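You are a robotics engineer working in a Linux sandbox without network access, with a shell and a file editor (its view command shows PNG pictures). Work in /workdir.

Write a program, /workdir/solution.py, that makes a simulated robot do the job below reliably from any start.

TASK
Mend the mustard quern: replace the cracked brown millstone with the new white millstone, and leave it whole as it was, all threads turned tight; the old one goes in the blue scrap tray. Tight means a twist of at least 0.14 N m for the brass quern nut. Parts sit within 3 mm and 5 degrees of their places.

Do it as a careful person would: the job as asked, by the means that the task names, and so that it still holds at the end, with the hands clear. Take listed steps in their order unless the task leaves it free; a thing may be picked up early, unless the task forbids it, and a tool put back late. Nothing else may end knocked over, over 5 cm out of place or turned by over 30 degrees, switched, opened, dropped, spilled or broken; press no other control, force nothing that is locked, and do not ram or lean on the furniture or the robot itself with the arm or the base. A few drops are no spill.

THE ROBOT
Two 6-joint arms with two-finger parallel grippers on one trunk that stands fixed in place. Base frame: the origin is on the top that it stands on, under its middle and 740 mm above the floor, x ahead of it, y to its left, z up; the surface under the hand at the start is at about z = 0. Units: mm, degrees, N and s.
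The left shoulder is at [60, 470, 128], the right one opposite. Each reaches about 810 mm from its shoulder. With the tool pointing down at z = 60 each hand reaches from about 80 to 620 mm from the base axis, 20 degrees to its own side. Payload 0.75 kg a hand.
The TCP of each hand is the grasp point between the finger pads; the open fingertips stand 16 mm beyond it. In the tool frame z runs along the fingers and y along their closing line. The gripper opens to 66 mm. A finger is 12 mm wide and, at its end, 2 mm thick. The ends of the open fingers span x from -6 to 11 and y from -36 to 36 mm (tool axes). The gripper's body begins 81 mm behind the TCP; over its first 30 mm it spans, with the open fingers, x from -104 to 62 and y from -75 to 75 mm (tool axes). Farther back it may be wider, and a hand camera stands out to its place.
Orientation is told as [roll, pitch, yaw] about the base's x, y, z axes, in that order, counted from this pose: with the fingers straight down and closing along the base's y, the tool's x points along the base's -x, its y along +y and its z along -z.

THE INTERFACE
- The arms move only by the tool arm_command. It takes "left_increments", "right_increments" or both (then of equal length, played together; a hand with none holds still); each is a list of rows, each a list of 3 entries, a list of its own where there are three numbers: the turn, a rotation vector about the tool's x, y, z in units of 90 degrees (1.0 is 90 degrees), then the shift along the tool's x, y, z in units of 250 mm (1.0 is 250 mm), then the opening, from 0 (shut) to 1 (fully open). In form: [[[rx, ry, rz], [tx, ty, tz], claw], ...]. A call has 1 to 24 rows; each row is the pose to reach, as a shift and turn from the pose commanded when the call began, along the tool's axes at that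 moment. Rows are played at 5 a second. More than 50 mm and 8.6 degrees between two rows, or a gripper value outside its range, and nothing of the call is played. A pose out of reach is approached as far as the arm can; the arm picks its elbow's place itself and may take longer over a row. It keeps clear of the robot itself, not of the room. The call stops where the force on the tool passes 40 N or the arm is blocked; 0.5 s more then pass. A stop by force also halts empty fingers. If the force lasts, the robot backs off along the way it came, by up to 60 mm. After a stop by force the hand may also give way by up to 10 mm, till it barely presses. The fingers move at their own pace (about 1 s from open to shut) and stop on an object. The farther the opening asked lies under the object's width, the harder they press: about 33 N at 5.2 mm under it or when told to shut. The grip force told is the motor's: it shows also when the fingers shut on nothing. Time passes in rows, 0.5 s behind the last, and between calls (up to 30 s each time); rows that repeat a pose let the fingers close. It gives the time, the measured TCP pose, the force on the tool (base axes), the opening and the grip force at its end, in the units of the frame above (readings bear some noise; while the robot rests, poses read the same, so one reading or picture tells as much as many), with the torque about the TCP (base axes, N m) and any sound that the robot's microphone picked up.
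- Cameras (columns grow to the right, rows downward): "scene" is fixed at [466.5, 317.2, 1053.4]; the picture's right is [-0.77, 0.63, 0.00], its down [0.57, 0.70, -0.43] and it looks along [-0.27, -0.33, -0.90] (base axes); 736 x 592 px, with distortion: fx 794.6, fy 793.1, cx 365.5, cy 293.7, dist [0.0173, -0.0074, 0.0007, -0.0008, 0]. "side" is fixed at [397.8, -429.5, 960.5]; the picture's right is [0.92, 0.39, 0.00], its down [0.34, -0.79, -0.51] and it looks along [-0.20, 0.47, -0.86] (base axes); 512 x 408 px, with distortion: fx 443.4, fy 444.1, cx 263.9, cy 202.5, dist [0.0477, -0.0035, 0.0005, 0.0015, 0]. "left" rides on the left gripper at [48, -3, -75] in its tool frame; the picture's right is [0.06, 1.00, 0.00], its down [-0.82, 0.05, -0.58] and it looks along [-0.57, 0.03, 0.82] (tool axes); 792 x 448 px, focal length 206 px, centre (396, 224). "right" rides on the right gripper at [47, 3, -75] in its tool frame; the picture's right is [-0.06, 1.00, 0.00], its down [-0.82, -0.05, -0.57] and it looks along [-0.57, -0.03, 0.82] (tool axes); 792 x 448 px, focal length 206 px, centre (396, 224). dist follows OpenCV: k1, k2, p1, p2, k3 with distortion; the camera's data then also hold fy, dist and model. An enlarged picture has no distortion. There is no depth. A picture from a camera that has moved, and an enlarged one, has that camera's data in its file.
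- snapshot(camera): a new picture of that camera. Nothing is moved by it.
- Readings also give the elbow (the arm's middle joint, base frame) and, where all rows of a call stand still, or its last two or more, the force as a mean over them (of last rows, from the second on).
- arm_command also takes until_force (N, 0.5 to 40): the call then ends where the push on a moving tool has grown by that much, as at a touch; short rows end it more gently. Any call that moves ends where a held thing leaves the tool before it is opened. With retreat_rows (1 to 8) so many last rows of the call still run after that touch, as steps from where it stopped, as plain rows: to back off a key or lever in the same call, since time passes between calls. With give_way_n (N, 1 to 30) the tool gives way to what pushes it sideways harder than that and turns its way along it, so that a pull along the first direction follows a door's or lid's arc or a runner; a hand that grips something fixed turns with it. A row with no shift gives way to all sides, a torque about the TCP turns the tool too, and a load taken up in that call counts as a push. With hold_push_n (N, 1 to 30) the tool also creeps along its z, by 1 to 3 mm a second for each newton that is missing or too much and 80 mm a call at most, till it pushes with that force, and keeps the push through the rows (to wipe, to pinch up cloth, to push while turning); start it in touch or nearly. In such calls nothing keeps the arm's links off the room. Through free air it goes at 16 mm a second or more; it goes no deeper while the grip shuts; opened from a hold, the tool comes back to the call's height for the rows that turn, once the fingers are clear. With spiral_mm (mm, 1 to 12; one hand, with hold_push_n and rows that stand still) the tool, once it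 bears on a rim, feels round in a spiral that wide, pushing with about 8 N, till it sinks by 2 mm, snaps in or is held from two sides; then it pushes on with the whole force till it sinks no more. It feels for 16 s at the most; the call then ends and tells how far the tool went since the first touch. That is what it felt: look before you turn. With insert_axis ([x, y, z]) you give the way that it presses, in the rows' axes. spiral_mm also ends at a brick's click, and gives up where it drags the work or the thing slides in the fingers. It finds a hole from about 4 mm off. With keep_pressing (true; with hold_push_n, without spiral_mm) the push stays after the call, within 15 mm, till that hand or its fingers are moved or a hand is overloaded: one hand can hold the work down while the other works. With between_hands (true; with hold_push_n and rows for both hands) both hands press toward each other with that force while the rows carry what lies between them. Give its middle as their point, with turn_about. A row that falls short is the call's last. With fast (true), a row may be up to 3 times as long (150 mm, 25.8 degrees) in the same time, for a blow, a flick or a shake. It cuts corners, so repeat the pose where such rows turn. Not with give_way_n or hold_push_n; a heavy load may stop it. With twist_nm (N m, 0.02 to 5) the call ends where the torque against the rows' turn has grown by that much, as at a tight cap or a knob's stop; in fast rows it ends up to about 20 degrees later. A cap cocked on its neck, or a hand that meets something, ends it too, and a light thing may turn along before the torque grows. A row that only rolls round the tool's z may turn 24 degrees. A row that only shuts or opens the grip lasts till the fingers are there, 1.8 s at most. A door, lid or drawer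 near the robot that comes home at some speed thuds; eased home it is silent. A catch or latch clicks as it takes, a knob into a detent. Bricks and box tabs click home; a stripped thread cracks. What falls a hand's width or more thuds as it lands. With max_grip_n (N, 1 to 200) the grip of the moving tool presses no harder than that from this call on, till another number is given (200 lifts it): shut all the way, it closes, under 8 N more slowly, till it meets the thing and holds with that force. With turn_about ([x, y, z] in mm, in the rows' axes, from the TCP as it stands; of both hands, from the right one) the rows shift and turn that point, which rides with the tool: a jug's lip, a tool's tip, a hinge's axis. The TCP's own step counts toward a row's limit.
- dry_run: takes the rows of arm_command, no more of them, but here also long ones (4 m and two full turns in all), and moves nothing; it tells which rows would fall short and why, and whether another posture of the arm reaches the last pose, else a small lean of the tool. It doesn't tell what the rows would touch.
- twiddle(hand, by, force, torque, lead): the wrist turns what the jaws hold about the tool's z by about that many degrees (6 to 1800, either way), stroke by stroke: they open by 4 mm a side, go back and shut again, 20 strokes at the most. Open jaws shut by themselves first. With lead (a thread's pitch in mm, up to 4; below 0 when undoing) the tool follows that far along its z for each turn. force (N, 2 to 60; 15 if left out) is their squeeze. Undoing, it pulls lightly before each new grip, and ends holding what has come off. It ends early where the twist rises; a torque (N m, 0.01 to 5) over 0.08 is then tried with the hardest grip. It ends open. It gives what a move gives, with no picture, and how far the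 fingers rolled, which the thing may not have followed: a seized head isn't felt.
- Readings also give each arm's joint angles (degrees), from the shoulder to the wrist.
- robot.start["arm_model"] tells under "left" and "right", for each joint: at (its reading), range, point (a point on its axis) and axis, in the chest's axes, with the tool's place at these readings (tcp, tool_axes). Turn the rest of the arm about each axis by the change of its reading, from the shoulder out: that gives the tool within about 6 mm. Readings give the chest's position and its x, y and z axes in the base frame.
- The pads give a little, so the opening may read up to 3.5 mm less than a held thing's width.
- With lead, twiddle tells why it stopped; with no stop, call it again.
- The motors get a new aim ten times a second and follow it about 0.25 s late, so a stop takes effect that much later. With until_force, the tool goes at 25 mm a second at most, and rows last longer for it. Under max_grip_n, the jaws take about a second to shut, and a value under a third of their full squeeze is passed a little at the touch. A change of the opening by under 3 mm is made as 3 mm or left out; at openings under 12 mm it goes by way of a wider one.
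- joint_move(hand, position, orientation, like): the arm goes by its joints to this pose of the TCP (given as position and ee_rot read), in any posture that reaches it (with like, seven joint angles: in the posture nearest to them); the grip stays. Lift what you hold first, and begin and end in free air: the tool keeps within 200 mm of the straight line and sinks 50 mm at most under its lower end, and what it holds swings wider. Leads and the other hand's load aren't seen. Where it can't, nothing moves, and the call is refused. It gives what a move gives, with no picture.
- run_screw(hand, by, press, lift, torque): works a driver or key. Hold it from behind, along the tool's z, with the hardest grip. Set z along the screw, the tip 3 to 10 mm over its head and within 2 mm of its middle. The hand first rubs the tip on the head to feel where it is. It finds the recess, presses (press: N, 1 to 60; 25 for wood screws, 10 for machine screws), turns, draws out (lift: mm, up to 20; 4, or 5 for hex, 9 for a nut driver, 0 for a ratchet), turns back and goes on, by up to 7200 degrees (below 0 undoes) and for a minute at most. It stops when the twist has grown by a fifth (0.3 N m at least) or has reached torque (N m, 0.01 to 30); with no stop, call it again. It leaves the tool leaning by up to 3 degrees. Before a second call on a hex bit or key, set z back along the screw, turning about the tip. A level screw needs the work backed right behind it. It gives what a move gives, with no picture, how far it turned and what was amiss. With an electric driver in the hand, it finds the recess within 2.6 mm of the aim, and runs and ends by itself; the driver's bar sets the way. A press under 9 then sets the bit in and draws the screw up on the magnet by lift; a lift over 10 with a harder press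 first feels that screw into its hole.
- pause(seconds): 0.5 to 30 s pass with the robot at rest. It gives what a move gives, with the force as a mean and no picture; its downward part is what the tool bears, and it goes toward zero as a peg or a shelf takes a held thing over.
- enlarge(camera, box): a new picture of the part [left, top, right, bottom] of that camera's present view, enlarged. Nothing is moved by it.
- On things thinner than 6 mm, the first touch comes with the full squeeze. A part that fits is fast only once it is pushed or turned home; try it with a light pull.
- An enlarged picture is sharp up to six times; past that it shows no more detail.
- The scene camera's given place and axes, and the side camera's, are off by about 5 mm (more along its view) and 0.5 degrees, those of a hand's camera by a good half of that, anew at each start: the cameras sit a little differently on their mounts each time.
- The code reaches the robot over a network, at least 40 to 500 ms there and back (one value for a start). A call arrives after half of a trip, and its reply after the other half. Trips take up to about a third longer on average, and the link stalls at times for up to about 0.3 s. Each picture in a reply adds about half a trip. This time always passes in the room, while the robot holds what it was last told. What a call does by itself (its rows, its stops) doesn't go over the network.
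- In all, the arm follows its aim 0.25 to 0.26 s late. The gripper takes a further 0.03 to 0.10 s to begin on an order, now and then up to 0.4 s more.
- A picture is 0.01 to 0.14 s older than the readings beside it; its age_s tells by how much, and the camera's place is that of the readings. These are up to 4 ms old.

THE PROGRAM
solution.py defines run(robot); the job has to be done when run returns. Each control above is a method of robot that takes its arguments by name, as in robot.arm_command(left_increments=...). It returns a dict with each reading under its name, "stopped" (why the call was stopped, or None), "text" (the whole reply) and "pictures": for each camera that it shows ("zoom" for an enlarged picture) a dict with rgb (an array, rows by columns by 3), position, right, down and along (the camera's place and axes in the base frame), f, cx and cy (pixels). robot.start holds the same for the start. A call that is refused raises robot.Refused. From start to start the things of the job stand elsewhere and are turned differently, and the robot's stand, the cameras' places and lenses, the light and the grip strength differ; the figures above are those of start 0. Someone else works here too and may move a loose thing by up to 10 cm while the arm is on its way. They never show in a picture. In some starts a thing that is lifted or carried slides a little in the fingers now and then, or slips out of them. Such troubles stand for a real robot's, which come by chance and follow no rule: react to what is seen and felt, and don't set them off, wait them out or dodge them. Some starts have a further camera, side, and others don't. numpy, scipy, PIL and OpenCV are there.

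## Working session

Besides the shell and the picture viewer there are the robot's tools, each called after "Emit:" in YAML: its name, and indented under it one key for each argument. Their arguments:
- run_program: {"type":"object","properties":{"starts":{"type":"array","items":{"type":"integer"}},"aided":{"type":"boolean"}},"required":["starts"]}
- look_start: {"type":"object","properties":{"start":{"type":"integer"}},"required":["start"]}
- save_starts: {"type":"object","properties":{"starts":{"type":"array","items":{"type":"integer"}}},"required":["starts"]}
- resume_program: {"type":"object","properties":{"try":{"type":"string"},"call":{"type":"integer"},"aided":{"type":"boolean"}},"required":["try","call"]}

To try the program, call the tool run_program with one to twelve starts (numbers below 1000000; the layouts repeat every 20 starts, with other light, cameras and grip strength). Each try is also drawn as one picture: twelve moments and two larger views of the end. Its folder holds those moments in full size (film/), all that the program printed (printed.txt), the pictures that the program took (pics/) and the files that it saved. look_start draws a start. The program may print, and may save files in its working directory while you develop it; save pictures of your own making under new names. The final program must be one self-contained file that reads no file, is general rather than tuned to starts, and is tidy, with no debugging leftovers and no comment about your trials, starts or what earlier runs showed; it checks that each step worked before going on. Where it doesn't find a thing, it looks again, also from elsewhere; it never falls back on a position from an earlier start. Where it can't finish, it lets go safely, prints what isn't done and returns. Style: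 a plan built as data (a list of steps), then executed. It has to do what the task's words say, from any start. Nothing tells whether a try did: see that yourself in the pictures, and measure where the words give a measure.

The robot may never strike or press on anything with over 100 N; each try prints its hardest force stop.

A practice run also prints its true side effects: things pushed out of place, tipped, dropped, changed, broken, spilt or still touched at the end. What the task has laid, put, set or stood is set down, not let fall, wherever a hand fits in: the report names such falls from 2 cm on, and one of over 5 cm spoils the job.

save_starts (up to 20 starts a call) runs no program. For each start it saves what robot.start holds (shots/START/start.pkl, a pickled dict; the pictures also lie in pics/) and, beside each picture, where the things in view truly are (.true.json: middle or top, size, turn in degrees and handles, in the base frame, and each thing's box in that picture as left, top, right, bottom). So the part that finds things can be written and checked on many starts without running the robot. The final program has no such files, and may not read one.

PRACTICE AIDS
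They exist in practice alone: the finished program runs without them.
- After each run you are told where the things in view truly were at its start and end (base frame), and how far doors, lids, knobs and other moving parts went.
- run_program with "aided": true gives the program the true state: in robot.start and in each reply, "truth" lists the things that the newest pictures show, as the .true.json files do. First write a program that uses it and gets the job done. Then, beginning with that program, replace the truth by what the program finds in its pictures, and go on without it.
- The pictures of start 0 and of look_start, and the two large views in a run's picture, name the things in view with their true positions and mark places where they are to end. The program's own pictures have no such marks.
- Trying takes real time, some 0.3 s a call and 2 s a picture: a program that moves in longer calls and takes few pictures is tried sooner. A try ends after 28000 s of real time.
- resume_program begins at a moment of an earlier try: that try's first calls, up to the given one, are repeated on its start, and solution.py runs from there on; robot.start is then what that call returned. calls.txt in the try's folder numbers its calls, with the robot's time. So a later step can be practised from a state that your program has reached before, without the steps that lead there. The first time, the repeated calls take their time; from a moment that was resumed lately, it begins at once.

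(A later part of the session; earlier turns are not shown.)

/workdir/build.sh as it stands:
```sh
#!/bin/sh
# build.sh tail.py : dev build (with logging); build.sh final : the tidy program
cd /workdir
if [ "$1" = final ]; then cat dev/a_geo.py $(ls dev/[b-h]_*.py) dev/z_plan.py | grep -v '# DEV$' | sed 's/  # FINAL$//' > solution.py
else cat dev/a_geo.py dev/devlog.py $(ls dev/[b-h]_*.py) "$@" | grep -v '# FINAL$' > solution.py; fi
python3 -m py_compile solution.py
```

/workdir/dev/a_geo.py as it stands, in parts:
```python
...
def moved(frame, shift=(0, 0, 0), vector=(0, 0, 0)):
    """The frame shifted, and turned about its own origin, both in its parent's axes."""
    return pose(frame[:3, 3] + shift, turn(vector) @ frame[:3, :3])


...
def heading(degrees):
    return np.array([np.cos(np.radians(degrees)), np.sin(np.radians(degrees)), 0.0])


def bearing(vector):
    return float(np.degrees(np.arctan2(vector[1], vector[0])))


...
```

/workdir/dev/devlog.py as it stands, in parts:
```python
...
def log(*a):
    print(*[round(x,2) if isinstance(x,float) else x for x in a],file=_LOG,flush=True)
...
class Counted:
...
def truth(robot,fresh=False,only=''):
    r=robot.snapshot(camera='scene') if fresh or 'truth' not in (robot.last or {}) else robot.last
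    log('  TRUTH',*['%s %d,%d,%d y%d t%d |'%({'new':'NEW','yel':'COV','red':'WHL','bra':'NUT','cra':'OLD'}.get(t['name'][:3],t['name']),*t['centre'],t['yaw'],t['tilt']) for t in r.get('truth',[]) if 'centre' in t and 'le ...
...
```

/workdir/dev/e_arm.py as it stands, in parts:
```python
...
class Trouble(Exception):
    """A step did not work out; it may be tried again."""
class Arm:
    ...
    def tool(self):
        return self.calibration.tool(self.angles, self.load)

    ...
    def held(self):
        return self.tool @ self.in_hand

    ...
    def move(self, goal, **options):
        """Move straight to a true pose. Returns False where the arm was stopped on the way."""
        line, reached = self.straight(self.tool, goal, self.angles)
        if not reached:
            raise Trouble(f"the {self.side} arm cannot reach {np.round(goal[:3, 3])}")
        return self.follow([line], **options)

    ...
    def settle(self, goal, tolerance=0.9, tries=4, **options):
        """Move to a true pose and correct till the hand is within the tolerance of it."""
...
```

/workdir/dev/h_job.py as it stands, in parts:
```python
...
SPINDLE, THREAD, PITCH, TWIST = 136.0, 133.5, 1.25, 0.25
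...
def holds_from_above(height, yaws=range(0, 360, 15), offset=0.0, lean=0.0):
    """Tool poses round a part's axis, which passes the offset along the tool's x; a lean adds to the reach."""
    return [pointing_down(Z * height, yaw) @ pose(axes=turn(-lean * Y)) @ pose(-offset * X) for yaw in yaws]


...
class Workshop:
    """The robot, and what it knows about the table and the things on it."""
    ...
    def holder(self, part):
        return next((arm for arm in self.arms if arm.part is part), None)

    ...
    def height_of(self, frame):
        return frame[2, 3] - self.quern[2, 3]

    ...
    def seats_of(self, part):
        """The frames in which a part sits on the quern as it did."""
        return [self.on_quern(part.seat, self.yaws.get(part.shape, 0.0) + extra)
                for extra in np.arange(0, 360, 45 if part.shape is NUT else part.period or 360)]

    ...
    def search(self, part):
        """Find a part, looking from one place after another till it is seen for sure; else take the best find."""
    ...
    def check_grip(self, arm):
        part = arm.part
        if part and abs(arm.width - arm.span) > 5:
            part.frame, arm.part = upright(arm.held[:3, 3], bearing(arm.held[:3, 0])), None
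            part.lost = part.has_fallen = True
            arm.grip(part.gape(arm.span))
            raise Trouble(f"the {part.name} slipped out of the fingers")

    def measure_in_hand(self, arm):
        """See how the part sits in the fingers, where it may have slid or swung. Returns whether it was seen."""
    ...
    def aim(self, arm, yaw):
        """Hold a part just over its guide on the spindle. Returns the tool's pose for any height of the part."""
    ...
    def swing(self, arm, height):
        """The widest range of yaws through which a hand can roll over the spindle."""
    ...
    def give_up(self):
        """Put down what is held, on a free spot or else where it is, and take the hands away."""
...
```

View /workdir/runs/077_start460/film.png

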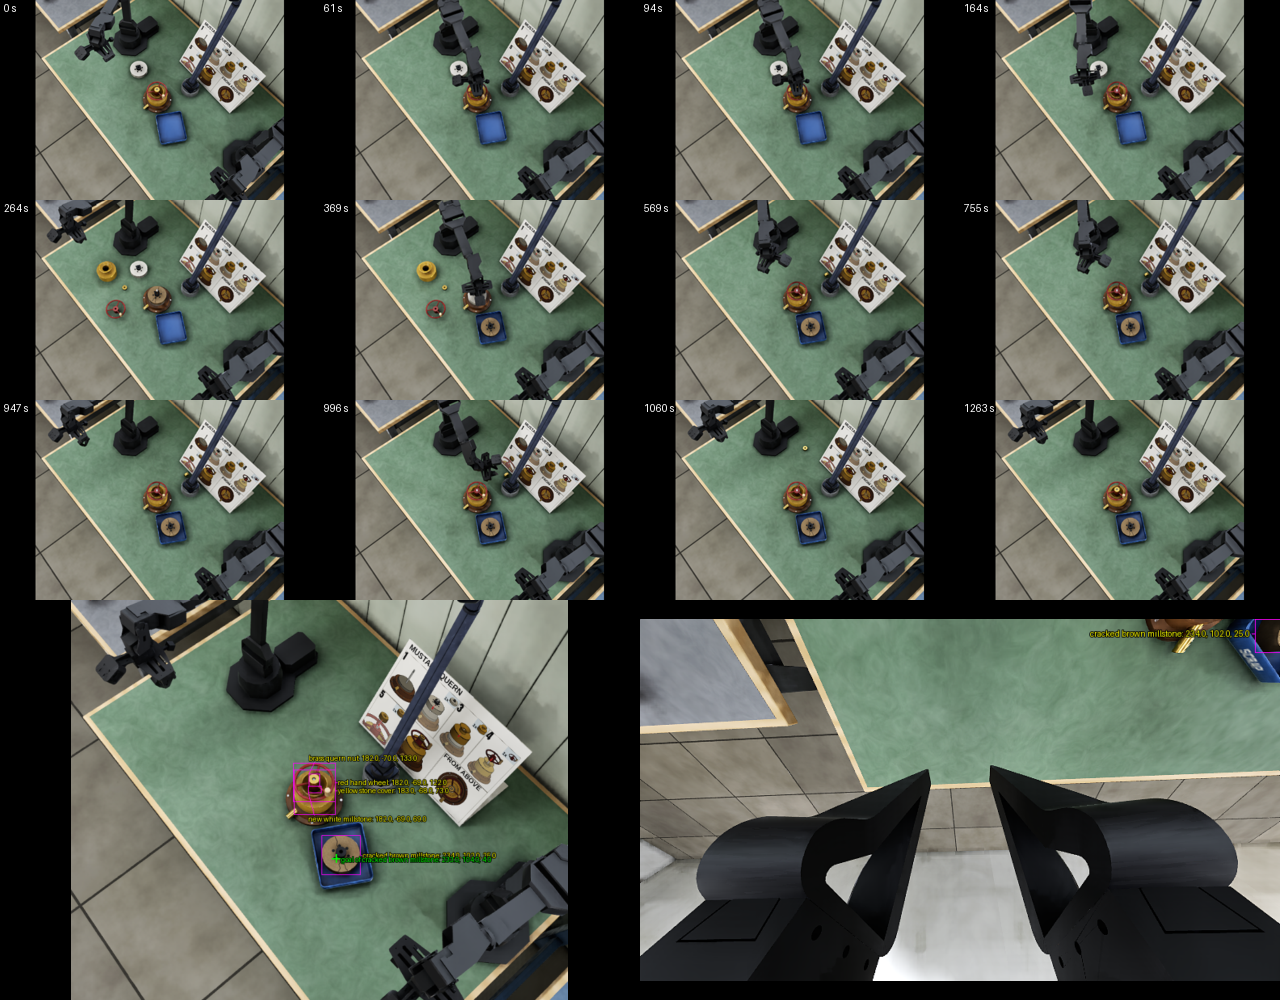

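```bash
cd /workdir; sed -n 205,250p runs/075_start460/calls.txt | cut -c1-100 | awk '{printf "%s | ", $0} END {print ""}'; grep -n '== STATE\|#####' runs/076_start460/log.txt | tail -12
```

```text
205 445.2 s arm_command | 206 446.8 s arm_command | 207 447.1 s snapshot | 208 448.9 s arm_command | 209 451.1 s arm_command | 210 451.3 s snapshot | 211 456.6 s arm_command | 212 456.9 s snapshot | 213 459.6 s arm_command | 214 461.8 s arm_command | 215 463.4 s arm_command | 216 466.6 s arm_command | 217 470.8 s arm_command | 218 471.0 s snapshot | 219 474.5 s arm_command | 220 475.8 s arm_command | 221 478.4 s arm_command | 222 478.7 s snapshot | 223 484.4 s arm_command | 224 484.7 s snapshot | 225 487.4 s arm_command | 226 487.7 s snapshot | 227 490.8 s arm_command | 228 492.4 s arm_command | 229 492.7 s snapshot | 230 494.4 s arm_command | 231 496.6 s arm_command | 232 496.9 s snapshot | 233 497.6 s enlarge | 234 503.5 s arm_command | 235 507.1 s arm_command | 236 507.4 s snapshot | 237 508.3 s enlarge | 238 510.3 s arm_command | 239 512.5 s arm_command | 240 514.0 s arm_command | 241 516.0 s arm_command | 242 517.6 s arm_command | 243 523.2 s arm_command | 244 528.8 s arm_command | 245 529.1 s snapshot | 246 529.6 s snapshot | 247 530.4 s enlarge | 248 536.4 s arm_command | 249 538.4 s arm_command | 250 538.6 s snapshot | 
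249:##### put the white millstone on
310:== STATE 8 call 178
311:##### put the cover back
368:== STATE 9 call 203
369:##### put the hand wheel back
422:== STATE 10 call 225
423:##### start the nut on its thread
465:== STATE 11 call 246
466:##### turn the nut tight
507:== STATE 12 call 286
508:##### take the hands away
511:== STATE 13 call 288
```

```bash
cd /workdir; cat > solution.py <<'E'
def run(robot):
    print([l for l in robot.start["text"].split("\n") if not l.startswith(("left_", "chest", "right_joint", "right_elbow"))])
    for t in robot.snapshot(camera="scene").get("truth", []):
        if t["name"][:3] in ("red", "bra"):
            print(t["name"], t["centre"], t["yaw"], t["tilt"])
    robot.snapshot(camera="right")
E
```

```text
(no output)
```

Emit:
resume_program:
  try: "075_start460"
  call: 240
  aided: true

```text
start 460: the program ran to its end; ended at 515 s after 2 calls; force stops 0; side effects: quern nut is still touched; picture: runs/078_start460/film.png
truly, at the start (base frame, mm): new white millstone middle [147.0, -279.0, 21.0], turned 156.0 degrees; yellow stone cover middle [182.0, -70.0, 73.0], turned 90.0 degrees; red hand wheel middle [182.0, -69.0, 122.0], turned 90.0 degrees; brass quern nut middle [182.0, -70.0, 133.0], turned 90.0 degrees; quern scrap top [233.0, 105.0, 4.0], turned 60.0 degrees
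truly, at the end (base frame, mm): new white millstone middle [182.0, -69.0, 69.0], turned 150.0 degrees; yellow stone cover middle [183.0, -68.0, 73.0], turned 90.0 degrees; red hand wheel middle [182.0, -68.0, 122.0], turned 90.0 degrees; brass quern nut middle [181.0, -72.0, 146.0], turned 137.0 degrees; cracked brown millstone middle [234.0, 102.0, 25.0], turned 120.0 degrees; quern scrap top [233.0, 104.0, 4.0], turned 60.0 degrees; blue scrap tray middle [233.0, 104.0, 15.0], turned 60.0 degrees; quern leaflet middle [-166.0, 38.0, 133.0], turned 89.0 degrees
['time_s: 514.0', 'right_position: [168.7, -60.1, 161.1]', 'right_ee_rot: [-4.6, -0.7, -174.7]', 'right_contact_force: [0.3, 0.7, -0.2]', 'right_ft_torque: [0.16, -0.1, -0.04]', 'right_gripper_width: 26.6', 'right_gripper_force: 33.0', "right joints allow a turn about the tool's z of: [280.0, -60.0]"]
red hand wheel [182.0, -68.0, 122.0] 90.0 0
brass quern nut [181.0, -72.0, 146.0] 137.0 1
```

Emit:
resume_program:
  try: "075_start460"
  call: 241
  aided: true

```text
start 460: the program ran to its end; ended at 517 s after 2 calls; force stops 0; side effects: quern base is still touched; picture: runs/079_start460/film.png
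truly, at the start (base frame, mm): new white millstone middle [147.0, -279.0, 21.0], turned 156.0 degrees; yellow stone cover middle [182.0, -70.0, 73.0], turned 90.0 degrees; red hand wheel middle [182.0, -69.0, 122.0], turned 90.0 degrees; brass quern nut middle [182.0, -70.0, 133.0], turned 90.0 degrees; quern scrap top [233.0, 105.0, 4.0], turned 60.0 degrees
truly, at the end (base frame, mm): new white millstone middle [182.0, -69.0, 69.0], turned 150.0 degrees; yellow stone cover middle [183.0, -68.0, 73.0], turned 90.0 degrees; red hand wheel middle [182.0, -69.0, 122.0], turned 94.0 degrees; brass quern nut middle [-41.0, -76.0, 13.0], turned -7.0 degrees; cracked brown millstone middle [234.0, 102.0, 25.0], turned 120.0 degrees; quern scrap top [233.0, 104.0, 4.0], turned 60.0 degrees; blue scrap tray middle [233.0, 104.0, 15.0], turned 60.0 degrees; quern leaflet middle [-166.0, 38.0, 133.0], turned 89.0 degrees
['time_s: 516.0', 'right_position: [167.5, -58.8, 155.8]', 'right_ee_rot: [-5.1, -0.8, -174.6]', 'right_contact_force: [-0.3, -2.2, 1.7]', 'right_ft_torque: [0.11, -0.09, -0.02]', 'right_gripper_width: 7.2', 'right_gripper_force: 33.0', "right joints allow a turn about the tool's z of: [280.0, -60.0]", 'heard: thud', 'stopped in row 6 (right hand): the held thing left the tool; the commanded pose is now the measured one']
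red hand wheel [182.0, -69.0, 122.0] 94.0 0
brass quern nut [-40.0, -76.0, 13.0] -7.0 90
```

```bash
cd /workdir; ./build.sh final; for d in 059_start343 061_start366 069_start429 069_start431; do echo "== $d"; grep -B12 -m1 'TROUBLE the brass nut slipped' runs/$d/log.txt | grep -v '^  view\|  look' | sed 's/NEW [^|]*| //; s/COV [^|]*| //; s/OLD [^|]*|//' | cut -c1-210; done; grep -l 'start the nut on its thread: the brass nut slipped' runs/*/printed.txt
```

```text
== 059_start343
    settle 582.8 [ 0.69  0.69 -1.45] [ 0.41 -0.05  0.02] F [ 0.5 -1.4 -0.9] b [-0.26  0.07 -0.03 -0.28  0.07 -0.22]
  reach brass nut [100.95 220.3   -0.09] 0.95
    settle 585.7 [0.55 1.03 0.39] [ 0.15  0.04 -0.09] F [ 0.5 -0.6 -0.9] b [-0.35  0.14 -0.05 -0.27 -0.05 -0.36]
    settle 587.2 [ 0.24  0.34 -0.8 ] [ 0.09 -0.05  0.  ] F [ 0.7 -1.1 -0.5] b [-0.36  0.07 -0.08 -0.31  0.01 -0.34]
  reach brass nut [100.78 220.33   0.02] 0.88
gripped 589.3 tool [100.69 220.45  17.71] w 25.1 33.3 F [ 0.1 -0.4  0.4] [-0.06, -0.03, -0.04] 
  TRUTH WHL 168,19,122 y-90 t0 | NUT 97,224,7 y-92 t0 | 
    held 591.4 z 31 true-est [ -6.   7. -31.] tilt 0 0 w 0.0
  STOP 591.4 tool [100.68 220.07  48.47] w 0.0 23.1 F [-0.5  1.9 -0.3] [-0.15, -0.07, -0.01] stopped in row 6 (left hand): the held thing left the tool; the commanded pose is now the measured one stopped in row
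!!! TROUBLE the brass nut slipped out of the fingers 
== 061_start366
  examine brass nut [259.34 159.03  -0.1 ] -120.15 0.0 0.99
    settle 452.1 [-0.51  0.64 -0.2 ] [-0.08 -0.06  0.12] F [-1.1  0.5  0.6] b [ 0.09  0.15 -0.21 -0.07  0.17 -0.16]
  reach brass nut [259.39 159.18   0.14] 0.96
    settle 454.7 [ 0.24 -0.45 -0.26] [-0.13 -0.02  0.02] F [-0.2  2.2 -0.9] b [ 0.08  0.13 -0.21 -0.03  0.25 -0.18]
  reach brass nut [259.29 159.35   0.19] 0.93
gripped 456.2 tool [259.64 158.83  18.59] w 25.0 32.0 F [-1.6  1.3 -0.6] [-0.14, -0.08, 0.02] 
  TRUTH WHL 132,32,122 y90 t0 | NUT 265,157,7 y21 t0 | 
    held 458.4 z 32 true-est [  4.   3. -32.] tilt 0 0 w 0.0
  STOP 458.4 tool [259.98 157.84  50.08] w 0.0 25.6 F [ 0.6 -1.1  0.1] [-0.07, 0.02, 0.01] stopped in row 7 (left hand): the held thing left the tool; the commanded pose is now the measured one stopped in row 7
!!! TROUBLE the brass nut slipped out of the fingers 
== 069_start429
  examine brass nut [  61.11 -238.86   -0.53] -90.47 0.0 0.88
    settle 638.4 [-0.2   1.02  0.76] [ 0.1  -0.03 -0.13] F [ 0.7  1.5 -0.5] b [-0.8  -0.04 -0.38  0.12  0.34 -0.63]
  reach brass nut [  61.12 -238.91   -0.5 ] 0.95
    settle 641.8 [-0.39  0.7  -0.06] [-0.04  0.01  0.3 ] F [-0.3 -0.3 -0.6] b [-0.84 -0.12 -0.3   0.11  0.32 -0.52]
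  reach brass nut [  61.14 -238.96   -0.31] 0.9
gripped 643.6 tool [  60.72 -237.92   17.95] w 24.8 33.0 F [0.7 2.  0.1] [-0.15, 0.05, 0.0] 
  TRUTH WHL 218,-31,122 y-90 t0 | NUT 56,-242,7 y-114 t0 | 
    held 645.6 z 31 true-est [ -3.  -6. -31.] tilt 0 0 w 0.0
  STOP 645.6 tool [  60.83 -236.17   48.93] w 0.0 23.1 F [ 0.4  1.2 -2.1] [0.06, -0.03, -0.01] stopped in row 7 (right hand): the held thing left the tool; the commanded pose is now the measured one stopped in 
!!! TROUBLE the brass nut slipped out of the fingers 
== 069_start431
    held 536.2 z 144 true-est [-5. 11. -3.] tilt 1 1 w 25.6
    settle 536.2 [0.73 2.61 2.22] [ 0.65 -0.39  0.07] F [1.5 2.9 0.8] b [-0.02  0.11  0.33  0.07 -0.07  0.01]
    held 538.0 z 141 true-est [-6. 11. -2.] tilt 1 0 w 25.6
    settle 538.0 [-0.69  0.03 -0.37] [ 0.01 -0.    0.06] F [-0.3  2.2  0. ] b [-0.05  0.14  0.25  0.07 -0.02  0.01]
    held 539.6 z 141 true-est [-6. 11. -2.] tilt 1 0 w 25.6
    settle 539.6 [-0.69  0.03 -0.37] [ 0.01 -0.    0.06] F [0.4 2.2 1.2] b [-0.09  0.16  0.17  0.07  0.03 -0.  ]
    held 541.2 z 142 true-est [-6. 11. -3.] tilt 1 0 w 25.6
    settle 541.2 [-0.89 -0.26 -0.26] [-0.09  0.01 -0.04] F [ 0.6  1.3 -0.2] b [-0.14  0.2   0.1   0.09  0.03 -0.07]
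over 541.2 tool [273.09 -89.99 159.84] w 25.6 30.8 F [ 0.6  1.3 -0.2] [-0.08, 0.09, 0.02] 
  TRUTH WHL 268,-81,122 y-90 t0 | NUT 266,-79,146 y-130 t1 | 
    held 543.1 z 135 true-est [-198.   64. -127.] tilt 80 0 w 7.4
  STOP 543.1 tool [274.9  -90.73 153.29] w 7.4 30.6 F [0.6 2.  3.3] [-0.29, 0.11, 0.0] stopped in row 6 (right hand): the held thing left the tool; the commanded pose is now the measured one stopped in row 6 (r
!!! TROUBLE the brass nut slipped out of the fingers 
runs/026_start16/printed.txt
runs/026_start8/printed.txt
runs/032_start8/printed.txt
runs/035_start8/printed.txt
runs/039_start200/printed.txt
runs/050_start305/printed.txt
runs/050_start311/printed.txt
runs/052_start319/printed.txt
runs/059_start343/printed.txt
runs/061_start366/printed.txt
runs/062_start370/printed.txt
runs/069_start429/printed.txt
runs/069_start431/printed.txt
runs/075_start460/printed.txt
runs/075_start462/printed.txt
```

```bash
cd /workdir; cat > /tmp/nutstat.py <<'E'
import glob,re,json,numpy as np
np.set_printoptions(precision=2,suppress=True,linewidth=200)
rows=[]
for p in sorted(glob.glob('/workdir/runs/0[4-7]*/log.txt')):
    L=open(p).read().split('\n')
    if '##### look over the table' not in L or '##### start the nut on its thread' not in L: continue
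    q=None
    for l in L:
        m=re.search(r'NUT (-?\d+),(-?\d+),133',l)
        if m: q=np.array([int(m[1]),int(m[2])]);break
    if q is None: continue
    i=L.index('##### start the nut on its thread')
    ov=[k for k in range(i,len(L)) if L[k].startswith('over ')]
    if not ov: continue
    k=ov[0]; m=re.search(r'NUT (-?\d+),(-?\d+),(\d+) y(-?\d+) t(\d+)',L[k+1])
    if not m or int(m[5])>90: continue
    d=np.array([int(m[1]),int(m[2])])-q
    ih=[l for l in L[i:k] if 'in hand brass' in l][-1]; ih=np.array(re.search(r'\[([^\]]*)\]',ih)[1].split(),float)
    st=[l for l in L[i:k] if 'settle' in l][-1]; st=np.array(re.search(r'\[([^\]]*)\]',st)[1].split(),float)
    w=float(re.search(r' w ([\d.]+)',L[k])[1])
    end=next((j for j in range(k,len(L)) if L[j].startswith(('!!!','== STATE'))),len(L)-1)
    seg='\n'.join(L[k:end+1])
    out='slip' if 'slipped' in seg else 'notake' if 'did not take' in seg else 'force' if 'passed its limit' in seg else 'rub' if seg.count('lowered')>1 else 'ok'
    rows.append((p.split('/')[3],d,ih,st,w,out,int(m[3])))
from collections import Counter
print(len(rows),Counter(r[5] for r in rows))
for lo,hi in ((0,.5),(.5,1.2),(1.2,1.6),(1.6,2.1),(2.1,9)):
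    print(lo,hi,Counter(r[5] for r in rows if lo<=np.hypot(*r[1])<hi))
ih=np.array([r[2] for r in rows]);print('in hand',ih.mean(0),ih.std(0),ih.min(0),ih.max(0))
print('settle',np.array([r[3] for r in rows]).std(0),'true',np.array([r[1] for r in rows]).mean(0),np.array([r[1] for r in rows]).std(0), 'z',Counter(r[6] for r in rows))
for r in rows:
    if r[5]!='ok' or np.hypot(*r[1])>2.1: print(*r)
E
python3 /tmp/nutstat.py
```

```text
127 Counter({'ok': 114, 'rub': 8, 'force': 3, 'notake': 1, 'slip': 1})
0 0.5 Counter({'ok': 18})
0.5 1.2 Counter({'ok': 53, 'rub': 2, 'notake': 1})
1.2 1.6 Counter({'ok': 25, 'rub': 3, 'force': 1})
1.6 2.1 Counter({'ok': 8, 'rub': 1, 'force': 1})
2.1 9 Counter({'ok': 10, 'rub': 2, 'force': 1, 'slip': 1})
in hand [-0.77  0.04 18.32] [1.28 0.41 0.76] [-4.53 -1.03 16.45] [ 1.79  0.84 20.57]
settle [0.29 0.36 0.57] true [-0.26  0.36] [0.91 0.88] z Counter({146: 64, 147: 46, 148: 8, 145: 7, 149: 1, 144: 1})
050_start303 [0 1] [-0.26  0.84 18.76] [ 0.34  0.   -0.82] 26.7 notake 146
050_start304 [-1  1] [-2.89 -0.01 19.13] [-0.12  0.98  1.43] 24.8 rub 147
053_start318 [-1  2] [-1.54  0.07 17.57] [-0.49  0.88  0.2 ] 25.2 force 146
059_start337 [-1  2] [ 0.89  0.75 19.08] [ 0.01 -0.05  1.47] 26.8 ok 148
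059_start340 [-2  2] [-0.83  0.38 18.42] [0.07 0.99 0.28] 25.0 ok 146
060_start354 [-1  1] [ 0.24  0.07 18.17] [0.04 0.16 0.02] 26.7 rub 146
061_start352 [ 2 -1] [ 0.46  0.57 17.34] [ 0.69 -1.1   0.67] 25.2 ok 147
061_start361 [-1  0] [-0.47 -0.38 18.59] [ 0.09 -0.27 -0.12] 25.0 rub 146
062_start371 [-1  2] [ 1.09  0.61 18.36] [-0.28  0.31  0.09] 26.4 rub 146
062_start375 [-1  2] [-1.33  0.55 19.26] [-0.56  0.24  0.08] 25.1 ok 146
064_start394 [-2  1] [-1.36  0.25 18.43] [-0.03 -0.04 -0.22] 25.9 ok 146
064_start397 [-2  1] [-3.52 -0.49 17.18] [-0.15  0.01  0.11] 25.1 rub 147
064_start400 [-1  0] [ 0.65 -0.26 18.59] [ 0.4   0.08 -0.15] 25.1 rub 147
065_start404 [-1 -2] [-2.68 -0.3  17.48] [-0.27 -0.17 -0.03] 25.2 ok 147
065_start409 [-2  1] [-0.04  0.35 17.48] [-0.05  0.33 -0.61] 26.8 ok 145
065_start414 [-2 -1] [-1.76 -0.51 19.16] [-0.29 -0.46 -1.23] 25.5 ok 146
068_start418 [0 2] [-3.44  0.34 19.23] [ 0.49 -0.14  0.48] 25.0 rub 147
069_start429 [0 2] [ 0.29  0.81 18.93] [-0.19  0.29 -0.91] 25.1 force 146
069_start431 [-2  1] [-1.52  0.03 18.31] [-0.89 -0.26 -0.26] 25.6 slip 146
069_start439 [1 1] [-1.87  0.05 17.42] [-0.06 -0.39  1.  ] 25.2 rub 147
072_start441 [-2  1] [-0.37 -0.01 16.55] [-0.21  0.34 -0.08] 25.6 ok 147
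076_start460 [-2 -1] [-2.46 -0.22 19.56] [-0.36  0.38  0.14] 25.6 ok 146
076_start464 [ 1 -1] [-0.46 -0.38 18.99] [-0.19 -0.05 -0.19] 25.1 force 146
```

```bash
cd /workdir; cat > dev/x13.py <<'E'


def run(robot):
    robot = Counted(robot)
    case = int(os.getcwd().split('start')[-1].split('_')[0]) % 4
    offset, step = [(-1.0, 2.2), (-1.0, 1.0), (3.0, 2.2), (3.0, 1.0)][case]
    shop = Workshop(robot); nut = shop.parts['nut']
    def tries(f, *a):
        for _ in range(4):
            try: return f(*a)
            except Trouble as e: log('!!!', e)
        raise Trouble('gave up')
    try:
        tries(shop.look_over); tries(shop.measure_quern); tries(shop.undo, nut); tries(shop.take_off, nut)
        nut.holds = holds_from_above(18.5, offset=offset)
        for radius, angle in product((2.0, 2.8), range(0, 360, 30)):
            try:
                fresh = not shop.holder(nut)
                arm, _ = tries(shop.bring, nut, shop.seats_of(nut))
                if fresh:
                    first, last = shop.swing(arm, SPINDLE + 35)
                    tool_at = shop.aim(arm, last - bearing(-arm.in_hand[0, :3]))
                shift = arm.tool[:3, :3] @ (radius * heading(angle)) * [1, 1, 0]
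                arm.settle(moved(tool_at(140), shift), 0.6, 3, step=3)
                tr = {t['name'][:3]: t for t in arm.reply.get('truth', [])}
                x0, w0, err = arm.in_hand[0, 3], arm.width, (arm.held[:3, 3] - shop.quern[:3, 3]) @ arm.tool[:3, :3]
                ok = arm.move(moved(tool_at(THREAD - 4), shift), step=step, learn=False)
                z, stopped, f = shop.height_of(arm.held), arm.reply['stopped'] or '', arm.force[2]
                kind = 'FLUNG' if 'left the tool' in stopped or arm.width < 20 else 'FORCE' if 'limit' in stopped else 'fine'
                log('TRIAL', offset, step, radius, angle, kind, 'x %.1f w %.1f err %.1f %.1f z %.1f F %.0f' % (x0, w0, err[0], err[1], z, f))
                shop.check_grip(arm)
                arm.move(tool_at(SPINDLE + 12), step=6)
                if shop.height_of(arm.held) < SPINDLE + 4: log('CAUGHT'); 
                shop.measure_in_hand(arm); log('AFTER x %.1f w %.1f' % (arm.in_hand[0, 3], arm.width))
            except Trouble as e:
                log('!!!', e); truth(robot, True)
                if 'gave up' in str(e): break
    except Trouble as e: log('!!! END', e)
    shop.give_up()
E
./build.sh dev/x13.py
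```

```text
(no output)
```

Emit:
run_program:
  starts: [212,213,214,215,216,217,218,219]
  aided: true

```text
start 212: the program ran to its end; ended at 507 s after 227 calls; force stops 0; side effects: none; picture: runs/080_start212/film.png
truly, at the start (base frame, mm): new white millstone middle [72.0, -245.0, 21.0], turned 3.0 degrees; yellow stone cover middle [182.0, 30.0, 73.0], turned 90.0 degrees; red hand wheel middle [182.0, 31.0, 122.0], turned 90.0 degrees; brass quern nut middle [182.0, 30.0, 133.0], turned 90.0 degrees; cracked brown millstone middle [182.0, 30.0, 69.0], turned 90.0 degrees; quern scrap top [217.0, 269.0, 4.0], turned 122.0 degrees; blue scrap tray middle [217.0, 269.0, 15.0], turned 122.0 degrees
truly, at the end (base frame, mm): new white millstone middle [72.0, -245.0, 21.0], turned 3.0 degrees; yellow stone cover middle [182.0, 30.0, 73.0], turned 90.0 degrees; red hand wheel middle [182.0, 31.0, 122.0], turned 90.0 degrees; brass quern nut middle [182.0, 30.0, 141.0], turned 26.0 degrees; cracked brown millstone middle [182.0, 30.0, 69.0], turned 90.0 degrees; quern scrap top [217.0, 269.0, 4.0], turned 122.0 degrees; blue scrap tray middle [217.0, 269.0, 15.0], turned 122.0 degrees

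start 213: the program ran to its end; ended at 783 s after 331 calls; force stops 0; side effects: none; picture: runs/080_start213/film.png
truly, at the start (base frame, mm): new white millstone middle [306.0, -140.0, 21.0], turned -83.0 degrees; yellow stone cover middle [132.0, 30.0, 73.0], turned 90.0 degrees; red hand wheel middle [132.0, 31.0, 122.0], turned 90.0 degrees; brass quern nut middle [132.0, 30.0, 133.0], turned 90.0 degrees; cracked brown millstone middle [132.0, 30.0, 69.0], turned 90.0 degrees; quern scrap top [61.0, 244.0, 4.0], turned 62.0 degrees; blue scrap tray middle [61.0, 244.0, 15.0], turned 62.0 degrees
truly, at the end (base frame, mm): new white millstone middle [306.0, -140.0, 21.0], turned -83.0 degrees; yellow stone cover middle [132.0, 30.0, 73.0], turned 90.0 degrees; red hand wheel middle [132.0, 31.0, 122.0], turned 90.0 degrees; brass quern nut middle [132.0, 30.0, 141.0], turned -135.0 degrees; cracked brown millstone middle [132.0, 30.0, 69.0], turned 90.0 degrees; quern scrap top [61.0, 244.0, 4.0], turned 62.0 degrees

start 214: the program ran to its end; ended at 513 s after 275 calls; force stops 1, the hardest at 40 N; side effects: none; picture: runs/080_start214/film.png
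truly, at the start (base frame, mm): new white millstone middle [254.0, 104.0, 21.0], turned 120.0 degrees; yellow stone cover middle [268.0, -80.0, 73.0], turned -90.0 degrees; red hand wheel middle [268.0, -81.0, 122.0], turned -90.0 degrees; brass quern nut middle [268.0, -80.0, 133.0], turned -90.0 degrees; cracked brown millstone middle [268.0, -80.0, 69.0], turned -90.0 degrees; quern scrap top [210.0, -274.0, 4.0], turned -95.0 degrees; blue scrap tray middle [210.0, -274.0, 15.0], turned -95.0 degrees; quern leaflet middle [540.0, 14.0, 133.0], turned -80.0 degrees
truly, at the end (base frame, mm): new white millstone middle [254.0, 104.0, 21.0], turned 120.0 degrees; yellow stone cover middle [268.0, -80.0, 73.0], turned -90.0 degrees; red hand wheel middle [268.0, -81.0, 122.0], turned -90.0 degrees; brass quern nut middle [373.0, -237.0, 7.0], turned 128.0 degrees; cracked brown millstone middle [268.0, -80.0, 69.0], turned -90.0 degrees; quern scrap top [210.0, -274.0, 4.0], turned -95.0 degrees; blue scrap tray middle [210.0, -274.0, 15.0], turned -95.0 degrees

start 215: the program ran to its end; ended at 799 s after 377 calls; force stops 0; side effects: none; picture: runs/080_start215/film.png
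truly, at the start (base frame, mm): new white millstone middle [249.0, 217.0, 21.0], turned 61.0 degrees; yellow stone cover middle [268.0, -80.0, 73.0], turned -90.0 degrees; red hand wheel middle [268.0, -81.0, 122.0], turned -90.0 degrees; brass quern nut middle [268.0, -80.0, 133.0], turned -90.0 degrees; cracked brown millstone middle [268.0, -80.0, 69.0], turned -90.0 degrees; quern scrap top [219.0, -262.0, 4.0], turned -70.0 degrees; blue scrap tray middle [219.0, -262.0, 15.0], turned -70.0 degrees; quern leaflet middle [504.0, -94.0, 133.0], turned -78.0 degrees
truly, at the end (base frame, mm):

start 216: the program ran to its end; ended at 600 s after 334 calls; force stops 0; side effects: none; picture: runs/080_start216/film.png
truly, at the start (base frame, mm): new white millstone middle [102.0, -261.0, 21.0], turned -50.0 degrees; yellow stone cover middle [132.0, -20.0, 73.0], turned 90.0 degrees; red hand wheel middle [132.0, -19.0, 122.0], turned 90.0 degrees; brass quern nut middle [132.0, -20.0, 133.0], turned 90.0 degrees; cracked brown millstone middle [132.0, -20.0, 69.0], turned 90.0 degrees; quern scrap top [195.0, 169.0, 4.0], turned 123.0 degrees; blue scrap tray middle [195.0, 169.0, 15.0], turned 123.0 degrees
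truly, at the end (base frame, mm): new white millstone middle [102.0, -261.0, 21.0], turned -50.0 degrees; yellow stone cover middle [132.0, -20.0, 73.0], turned 90.0 degrees; red hand wheel middle [132.0, -19.0, 122.0], turned 90.0 degrees; brass quern nut middle [259.0, -160.0, 7.0], turned 131.0 degrees; cracked brown millstone middle [132.0, -20.0, 69.0], turned 90.0 degrees; quern scrap top [195.0, 169.0, 4.0], turned 123.0 degrees; blue scrap tray middle [195.0, 169.0, 15.0], turned 123.0 degrees

start 217: the program ran to its end; ended at 1646 s after 553 calls; force stops 0; side effects: none; picture: runs/080_start217/film.png
truly, at the start (base frame, mm): new white millstone middle [123.0, -280.0, 21.0], turned 55.0 degrees; yellow stone cover middle [132.0, -20.0, 73.0], turned 90.0 degrees; red hand wheel middle [132.0, -19.0, 122.0], turned 90.0 degrees; brass quern nut middle [132.0, -20.0, 133.0], turned 90.0 degrees; cracked brown millstone middle [132.0, -20.0, 69.0], turned 90.0 degrees; quern scrap top [67.0, 224.0, 4.0], turned 68.0 degrees; blue scrap tray middle [67.0, 224.0, 15.0], turned 68.0 degrees
truly, at the end (base frame, mm): new white millstone middle [123.0, -280.0, 21.0], turned 55.0 degrees; yellow stone cover middle [133.0, -21.0, 73.0], turned 90.0 degrees; red hand wheel middle [131.0, -19.0, 122.0], turned 95.0 degrees; brass quern nut middle [101.0, 8.0, 94.0], turned 46.0 degrees; cracked brown millstone middle [132.0, -20.0, 69.0], turned 90.0 degrees; quern scrap top [67.0, 224.0, 4.0], turned 68.0 degrees

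start 218: the program ran to its end; ended at 449 s after 278 calls; force stops 1, the hardest at 40 N; side effects: none; picture: runs/080_start218/film.png
truly, at the start (base frame, mm): new white millstone middle [278.0, 152.0, 21.0], turned -147.0 degrees; yellow stone cover middle [268.0, -80.0, 73.0], turned -90.0 degrees; red hand wheel middle [268.0, -81.0, 122.0], turned -90.0 degrees; brass quern nut middle [268.0, -80.0, 133.0], turned -90.0 degrees; cracked brown millstone middle [268.0, -80.0, 69.0], turned -90.0 degrees; quern scrap top [142.0, -258.0, 4.0], turned -99.0 degrees; blue scrap tray middle [142.0, -258.0, 15.0], turned -99.0 degrees; quern leaflet middle [510.0, 34.0, 133.0], turned -76.0 degrees
truly, at the end (base frame, mm): new white millstone middle [278.0, 152.0, 21.0], turned -147.0 degrees; yellow stone cover middle [268.0, -80.0, 73.0], turned -90.0 degrees; red hand wheel middle [268.0, -81.0, 122.0], turned -90.0 degrees; brass quern nut middle [337.0, -254.0, 7.0], turned 172.0 degrees; cracked brown millstone middle [268.0, -80.0, 69.0], turned -90.0 degrees; quern scrap top [142.0, -258.0, 4.0], turned -99.0 degrees; blue scrap tray middle [142.0, -258.0, 15.0], turned -99.0 degrees

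start 219: the program ran to its end; ended at 584 s after 268 calls; force stops 2, the hardest at 40 N; side effects: none; picture: runs/080_start219/film.png
truly, at the start (base frame, mm): new white millstone middle [137.0, 125.0, 21.0], turned -80.0 degrees; yellow stone cover middle [268.0, 20.0, 73.0], turned -90.0 degrees; red hand wheel middle [268.0, 19.0, 122.0], turned -90.0 degrees; brass quern nut middle [268.0, 20.0, 133.0], turned -90.0 degrees; cracked brown millstone middle [268.0, 20.0, 69.0], turned -90.0 degrees; quern scrap top [231.0, -174.0, 4.0], turned -111.0 degrees; blue scrap tray middle [231.0, -174.0, 15.0], turned -111.0 degrees; quern leaflet middle [570.0, 64.0, 133.0], turned -110.0 degrees
truly, at the end (base frame, mm): new white millstone middle [137.0, 125.0, 21.0], turned -80.0 degrees; yellow stone cover middle [268.0, 20.0, 73.0], turned -90.0 degrees; red hand wheel middle [268.0, 19.0, 122.0], turned -90.0 degrees; brass quern nut middle [355.0, 189.0, 7.0], turned 143.0 degrees; cracked brown millstone middle [268.0, 20.0, 69.0], turned -90.0 degrees; quern scrap top [231.0, -174.0, 4.0], turned -111.0 degrees; blue scrap tray middle [231.0, -174.0, 15.0], turned -111.0 degrees
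```

```bash
cd /workdir; ./build.sh final; for s in 212 216 213 217 214 218 215 219; do f=runs/080_start$s/log.txt; echo "== $s trials $(grep -c TRIAL $f) caught $(grep -c CAUGHT $f) troubles: $(grep '^!!!' $f | sort | uniq -c | tr -s ' ' | tr '\n' ';' | cut -c1-200)"; grep TRIAL $f | grep -v fine | cut -c7-; echo "   x: $(grep TRIAL $f | awk '{printf "%s/%s ", $8, $10}' | cut -c1-250)"; done
```

```text
== 212 trials 3 caught 0 troubles:  1 !!! gave up; 5 !!! the brass nut slipped out of the fingers;
   x: -3.1/25.1 -4.2/25.1 -4.8/25.1 
== 216 trials 23 caught 0 troubles:  1 !!! the brass nut slipped out of the fingers;
   x: -1.6/25.3 -1.6/25.3 -1.2/25.1 -1.3/25.1 -1.3/25.1 -1.3/25.1 -0.8/25.1 -0.9/25.1 -0.9/25.1 -0.9/25.1 -0.8/25.1 -0.9/25.1 -0.8/25.1 -1.0/25.1 -2.0/25.1 -1.9/25.1 -3.3/25.1 -3.3/25.1 -3.4/25.1 -3.4/25.1 -3.3/25.1 -3.4/25.1 -3.4/25.1 
== 213 trials 12 caught 0 troubles:  1 !!! gave up; 6 !!! the brass nut slipped out of the fingers;
-1.0 1.0 2.0 90 FLUNG x -6.5 w 24.5 err -8.1 1.5 z 133.9 F 5
-1.0 1.0 2.0 330 FLUNG x -2.6 w 25.2 err -16.0 -2.5 z 133.0 F 2
   x: -1.4/24.8 -3.8/24.8 -4.1/24.8 -6.5/24.5 -1.3/27.0 -0.7/27.0 0.3/27.0 -1.0/24.8 -1.2/24.8 -1.2/24.8 -2.2/24.8 -2.6/25.2 
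== 217 trials 1 caught 0 troubles:  1 !!! gave up; 3 !!! the brass nut is nowhere to be seen; 1 !!! the brass nut slipped out of the fingers; 1 !!! the fingers missed the brass nut;
-1.0 1.0 2.0 0 FLUNG x -2.7 w 25.2 err 4.4 0.3 z 131.8 F 2
   x: -2.7/25.2 
== 214 trials 24 caught 0 troubles: 
3.0 2.2 2.8 270 FORCE x 1.0 w 24.9 err 9.0 -2.1 z 134.8 F -1
   x: 2.8/26.1 0.7/24.9 0.7/24.9 1.4/25.2 1.5/25.2 1.5/25.2 1.4/25.2 2.3/25.2 2.6/25.2 2.6/24.9 2.4/24.9 1.5/25.2 1.0/24.9 1.0/24.9 1.0/24.9 1.0/24.9 0.9/24.9 1.0/24.9 1.0/24.9 1.0/24.9 1.0/24.9 1.0/24.9 0.9/24.9 0.9/24.9 
== 218 trials 24 caught 0 troubles: 
3.0 2.2 2.0 30 FORCE x 2.0 w 26.9 err 5.1 3.3 z 135.3 F 1
   x: 2.9/26.7 2.0/26.9 1.2/26.3 -0.2/25.1 0.2/25.0 1.3/24.9 1.2/25.0 0.4/24.9 0.4/24.9 1.2/24.9 1.2/24.9 1.1/24.9 1.2/24.9 1.0/24.9 1.0/25.0 1.5/25.1 1.5/25.1 3.5/25.1 2.4/25.0 5.4/25.0 4.5/24.9 4.3/24.9 4.3/24.9 4.3/24.9 
== 215 trials 24 caught 0 troubles:  2 !!! the brass nut slipped out of the fingers;
   x: 1.7/26.5 -0.1/24.8 -3.1/24.8 -3.3/24.8 -3.3/24.8 -3.3/24.8 -3.3/24.8 -3.3/24.8 -3.3/24.8 -3.4/24.8 -3.3/24.8 -3.2/24.8 -3.3/24.8 -3.1/24.8 -3.1/24.8 -3.1/24.8 -3.1/24.8 -3.1/24.8 -3.1/24.8 -3.0/24.8 -3.1/24.8 -3.1/24.8 -3.0/24.8 -2.9/24.8 
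== 219 trials 24 caught 0 troubles: 
3.0 1.0 2.0 90 FORCE x 1.7 w 25.0 err -2.4 4.3 z 135.8 F -2
3.0 1.0 2.8 60 FORCE x 1.3 w 25.0 err -4.3 5.2 z 136.7 F 5
   x: 3.6/26.0 2.0/25.1 1.9/25.0 1.7/25.0 1.7/25.0 2.7/25.0 3.0/25.0 3.0/25.0 3.0/25.0 2.9/25.0 3.0/25.0 2.6/25.0 2.3/25.0 2.4/25.0 1.3/25.0 2.1/24.9 2.5/25.0 3.5/24.9 3.5/24.9 3.5/24.9 3.5/24.9 3.5/24.9 3.5/24.9 3.5/24.9 
```

```bash
cd /workdir; for s in 212 213 216 215; do echo "== $s"; grep 'gripped\|in hand brass\|^!!!\|STOP\|TRIAL\|lies\|letting\|AFTER' runs/080_start$s/log.txt | cut -c1-120 | grep -B3 '^!!! the brass nut slipped' | sed 's/stopped in.*//' | head -34; done
```

```text
== 212
AFTER x -4.8 w 25.1
TRIAL -1.0 2.2 2.0 60 fine x -4.8 w 25.1 err -7.0 1.5 z 135.1 F 4
  STOP 218.7 tool [161.68  22.87 163.47] w 0.0 25.0 F [ 0.   1.2 -1. ] [-0.16, -0.09, 0.0] 
!!! the brass nut slipped out of the fingers
  lies brass nut [178.4   29.19 133.57] 2.14 mounted True askew False
gripped 287.9 tool [177.93  31.7  153.68] w 25.1 33.1 F [0.4 1.1 0.2] [-0.11, 0.04, 0.02] 
  STOP 289.5 tool [178.1   31.48 196.74] w 0.0 25.3 F [ 0.4  0.3 -2.6] [-0.12, 0.02, -0.01] 
!!! the brass nut slipped out of the fingers
  lies brass nut [178.2   29.57 133.75] 0.8 mounted True askew False
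gripped 357.9 tool [177.62  31.72 152.23] w 25.1 32.9 F [ 1.5 -2.5  0.3] [-0.03, 0.0, -0.01] 
  STOP 359.5 tool [177.69  33.42 197.66] w 0.0 25.6 F [ 0.5  0.2 -1.8] [-0.13, -0.08, 0.04] 
!!! the brass nut slipped out of the fingers
  lies brass nut [178.02  29.42 133.75] 0.83 mounted True askew False
gripped 428.7 tool [177.91  31.79 153.01] w 25.1 33.0 F [ 1.3 -3.4  0.6] [0.07, 0.06, 0.0] 
  STOP 430.3 tool [178.08  32.97 197.88] w 0.0 25.9 F [ 0.5 -0.1 -2.6] [-0.12, -0.05, 0.04] 
!!! the brass nut slipped out of the fingers
  lies brass nut [177.93  29.31 133.61] 1.47 mounted True askew False
gripped 496.7 tool [177.9   32.06 155.  ] w 25.1 32.8 F [-0.4  0.6  0.3] [-0.03, 0.01, 0.02] 
  STOP 498.2 tool [178.26  32.34 194.18] w 0.0 25.8 F [ 0.5 -0.9 -2.2] [-0.1, 0.01, 0.0] 
!!! the brass nut slipped out of the fingers
== 213
  in hand brass nut [-6.52 -0.75 16.86] [-1.74  0.68  0.01] 1.0
AFTER x -6.5 w 24.5
TRIAL -1.0 1.0 2.0 90 FLUNG x -6.5 w 24.5 err -8.1 1.5 z 133.9 F 5
!!! the brass nut slipped out of the fingers
--
  in hand brass nut [-2.64 -0.02 21.12] [ 1.65 -0.39 -0.01] 0.99
AFTER x -2.6 w 25.2
TRIAL -1.0 1.0 2.0 330 FLUNG x -2.6 w 25.2 err -16.0 -2.5 z 133.0 F 2
!!! the brass nut slipped out of the fingers
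  lies brass nut [137.07  25.61 132.72] 2.43 mounted True askew False
gripped 538.8 tool [135.47  26.79 152.8 ] w 25.9 33.2 F [-0.4 -0.9 -0.8] [0.06, 0.01, 0.04] 
  STOP 540.4 tool [135.35  27.07 191.64] w 0.0 26.1 F [-0.8 -0.8 -2.4] [-0.09, 0.01, -0.03] 
!!! the brass nut slipped out of the fingers
  lies brass nut [137.17  25.56 132.58] 2.35 mounted True askew False
gripped 615.2 tool [136.46  26.66 152.32] w 24.8 33.2 F [ 0.6 -1.6  1.5] [0.07, -0.01, 0.0] 
  STOP 617.0 tool [135.74  27.51 191.25] w 0.0 26.2 F [-0.3 -0.9 -2.1] [-0.08, 0.02, -0.02] 
!!! the brass nut slipped out of the fingers
  lies brass nut [137.25  25.52 132.61] 2.41 mounted True askew False
gripped 692.0 tool [135.21  27.26 153.07] w 24.8 33.3 F [-1.2  3.2 -0.3] [-0.04, 0.06, 0.01] 
  STOP 693.6 tool [134.21  27.33 190.6 ] w 0.0 25.9 F [-0.8 -0.9 -1.8] [-0.08, 0.01, 0.0] 
!!! the brass nut slipped out of the fingers
  lies brass nut [137.26  25.81 132.49] 1.19 mounted True askew False
gripped 771.2 tool [136.41  26.42 152.43] w 24.8 32.9 F [-0.1 -0.8  0.9] [0.01, 0.11, 0.0] 
  STOP 772.9 tool [136.47  27.81 192.02] w 0.0 25.6 F [-1.8 -0.7 -0.7] [-0.13, 0.04, -0.02] 
!!! the brass nut slipped out of the fingers
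== 216
gripped 187.2 tool [ 258.01 -161.78   18.48] w 25.3 30.0 F [-1.9 -2.4 -0.2] [0.11, -0.13, 0.03] 
  in hand brass nut [-2.23  0.58 17.56] [-1.23  2.01 -0.02] 1.0
  STOP 193.4 tool [ 241.93 -117.57  129.53] w 0.0 23.0 F [ 0.5  0.3 -0.5] [-0.04, 0.02, 0.03] 
!!! the brass nut slipped out of the fingers
== 215
  in hand brass nut [-0.2  -0.48 18.84] [-1.03  0.86  0.01] 0.99
  STOP 156.2 tool [ 350.52 -191.98  130.87] w 0.0 24.9 F [ 0.  -1.1 -1.9] [0.0, -0.02, 0.03] 
!!! the brass nut slipped out of the fingers
  lies brass nut [ 396.57 -171.1    12.07] 88.97 mounted False askew True
gripped 220.3 tool [ 397.12 -174.53   25.72] w 26.5 32.3 F [0.6 0.7 0. ] [0.03, 0.02, 0.03] 
  STOP 222.2 tool [ 396.77 -174.41   56.81] w 0.0 26.1 F [ 0.7  1.3 -3.2] [-0.03, 0.07, 0.02] 
!!! the brass nut slipped out of the fingers
```

```bash
cd /workdir; cat > /tmp/carry.py <<'E'
import glob,re,numpy as np
from collections import defaultdict
D=defaultdict(list)
for p in sorted(glob.glob('/workdir/runs/0[5-7]*/log.txt')):
    if '050_' in p: continue
    L=open(p).read().split('\n')
    if '##### look over the table' not in L: continue
    cur=None;step=''
    for l in L:
        if l.startswith('#####'): step=l[6:]
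        if l.startswith('gripped') or (l.startswith('pulled') and step.startswith('unscrew') and float(l.split()[1])>4):
            cur=dict(w=float(re.search(r' w ([\d.]+)',l)[1]),x=None,name=None,run=p.split('/')[3],step=step)
        m=re.match(r'  in hand (.*?) \[([^\]]*)\] \[[^\]]*\] ([\d.]+)',l)
        if m and cur and cur['x'] is None and float(m[3])>.75: cur['name']=m[1];cur['x']=float(m[2].split()[0])
        m=re.match(r'!!! TROUBLE the (.*) slipped',l)
        if m and cur: cur['name']=m[1];D[m[1]].append((cur,True));cur=None
        if (l.startswith('letting go') or l.startswith('##### turn the nut')) and cur and cur['name']: D[cur['name']].append((cur,False));cur=None
for k,v in D.items():
    xs=np.array([c['x'] for c,s in v if c['x'] is not None]); print(k,len(v),'x',np.percentile(xs,[2,10,50,90,98]).round(1))
    print('   slips:',[(c['run'][-3:],c['x'],c['w']) for c,s in v if s])
E
python3 /tmp/carry.py
```

```text
brass nut 257 x [-2.9 -1.7 -0.   1.4  6.6]
   slips: [('326', None, 26.6), ('343', None, 25.1), ('366', None, 25.0), ('370', None, 25.2), ('370', -1.35, 25.2), ('425', None, 26.4), ('429', None, 24.8), ('431', -1.43, 25.6), ('446', None, 25.1)]
hand wheel 259 x [-5.4 -3.5 -2.4 -1.3 -0.7]
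   slips: [('328', -3.36, 27.8), ('357', None, 27.9), ('360', -1.66, 27.8), ('410', -1.87, 27.8), ('412', -1.44, 29.4), ('420', None, 27.5), ('422', None, 27.9), ('425', -1.95, 27.8), ('432', -4.18, 28.5), ('432', 10.66, 27.4)]
cover 243 x [1.6 2.4 3.3 4.4 4.9]
   slips: []
cracked millstone 127 x [ 0.1  1.   2.4 18.8 20.1]
   slips: [('343', None, 27.7), ('364', None, 27.7), ('429', None, 26.7), ('451', None, 26.9)]
white millstone 127 x [ 0.   1.5  2.6 19.  19.9]
   slips: [('326', 1.52, 26.4)]
```

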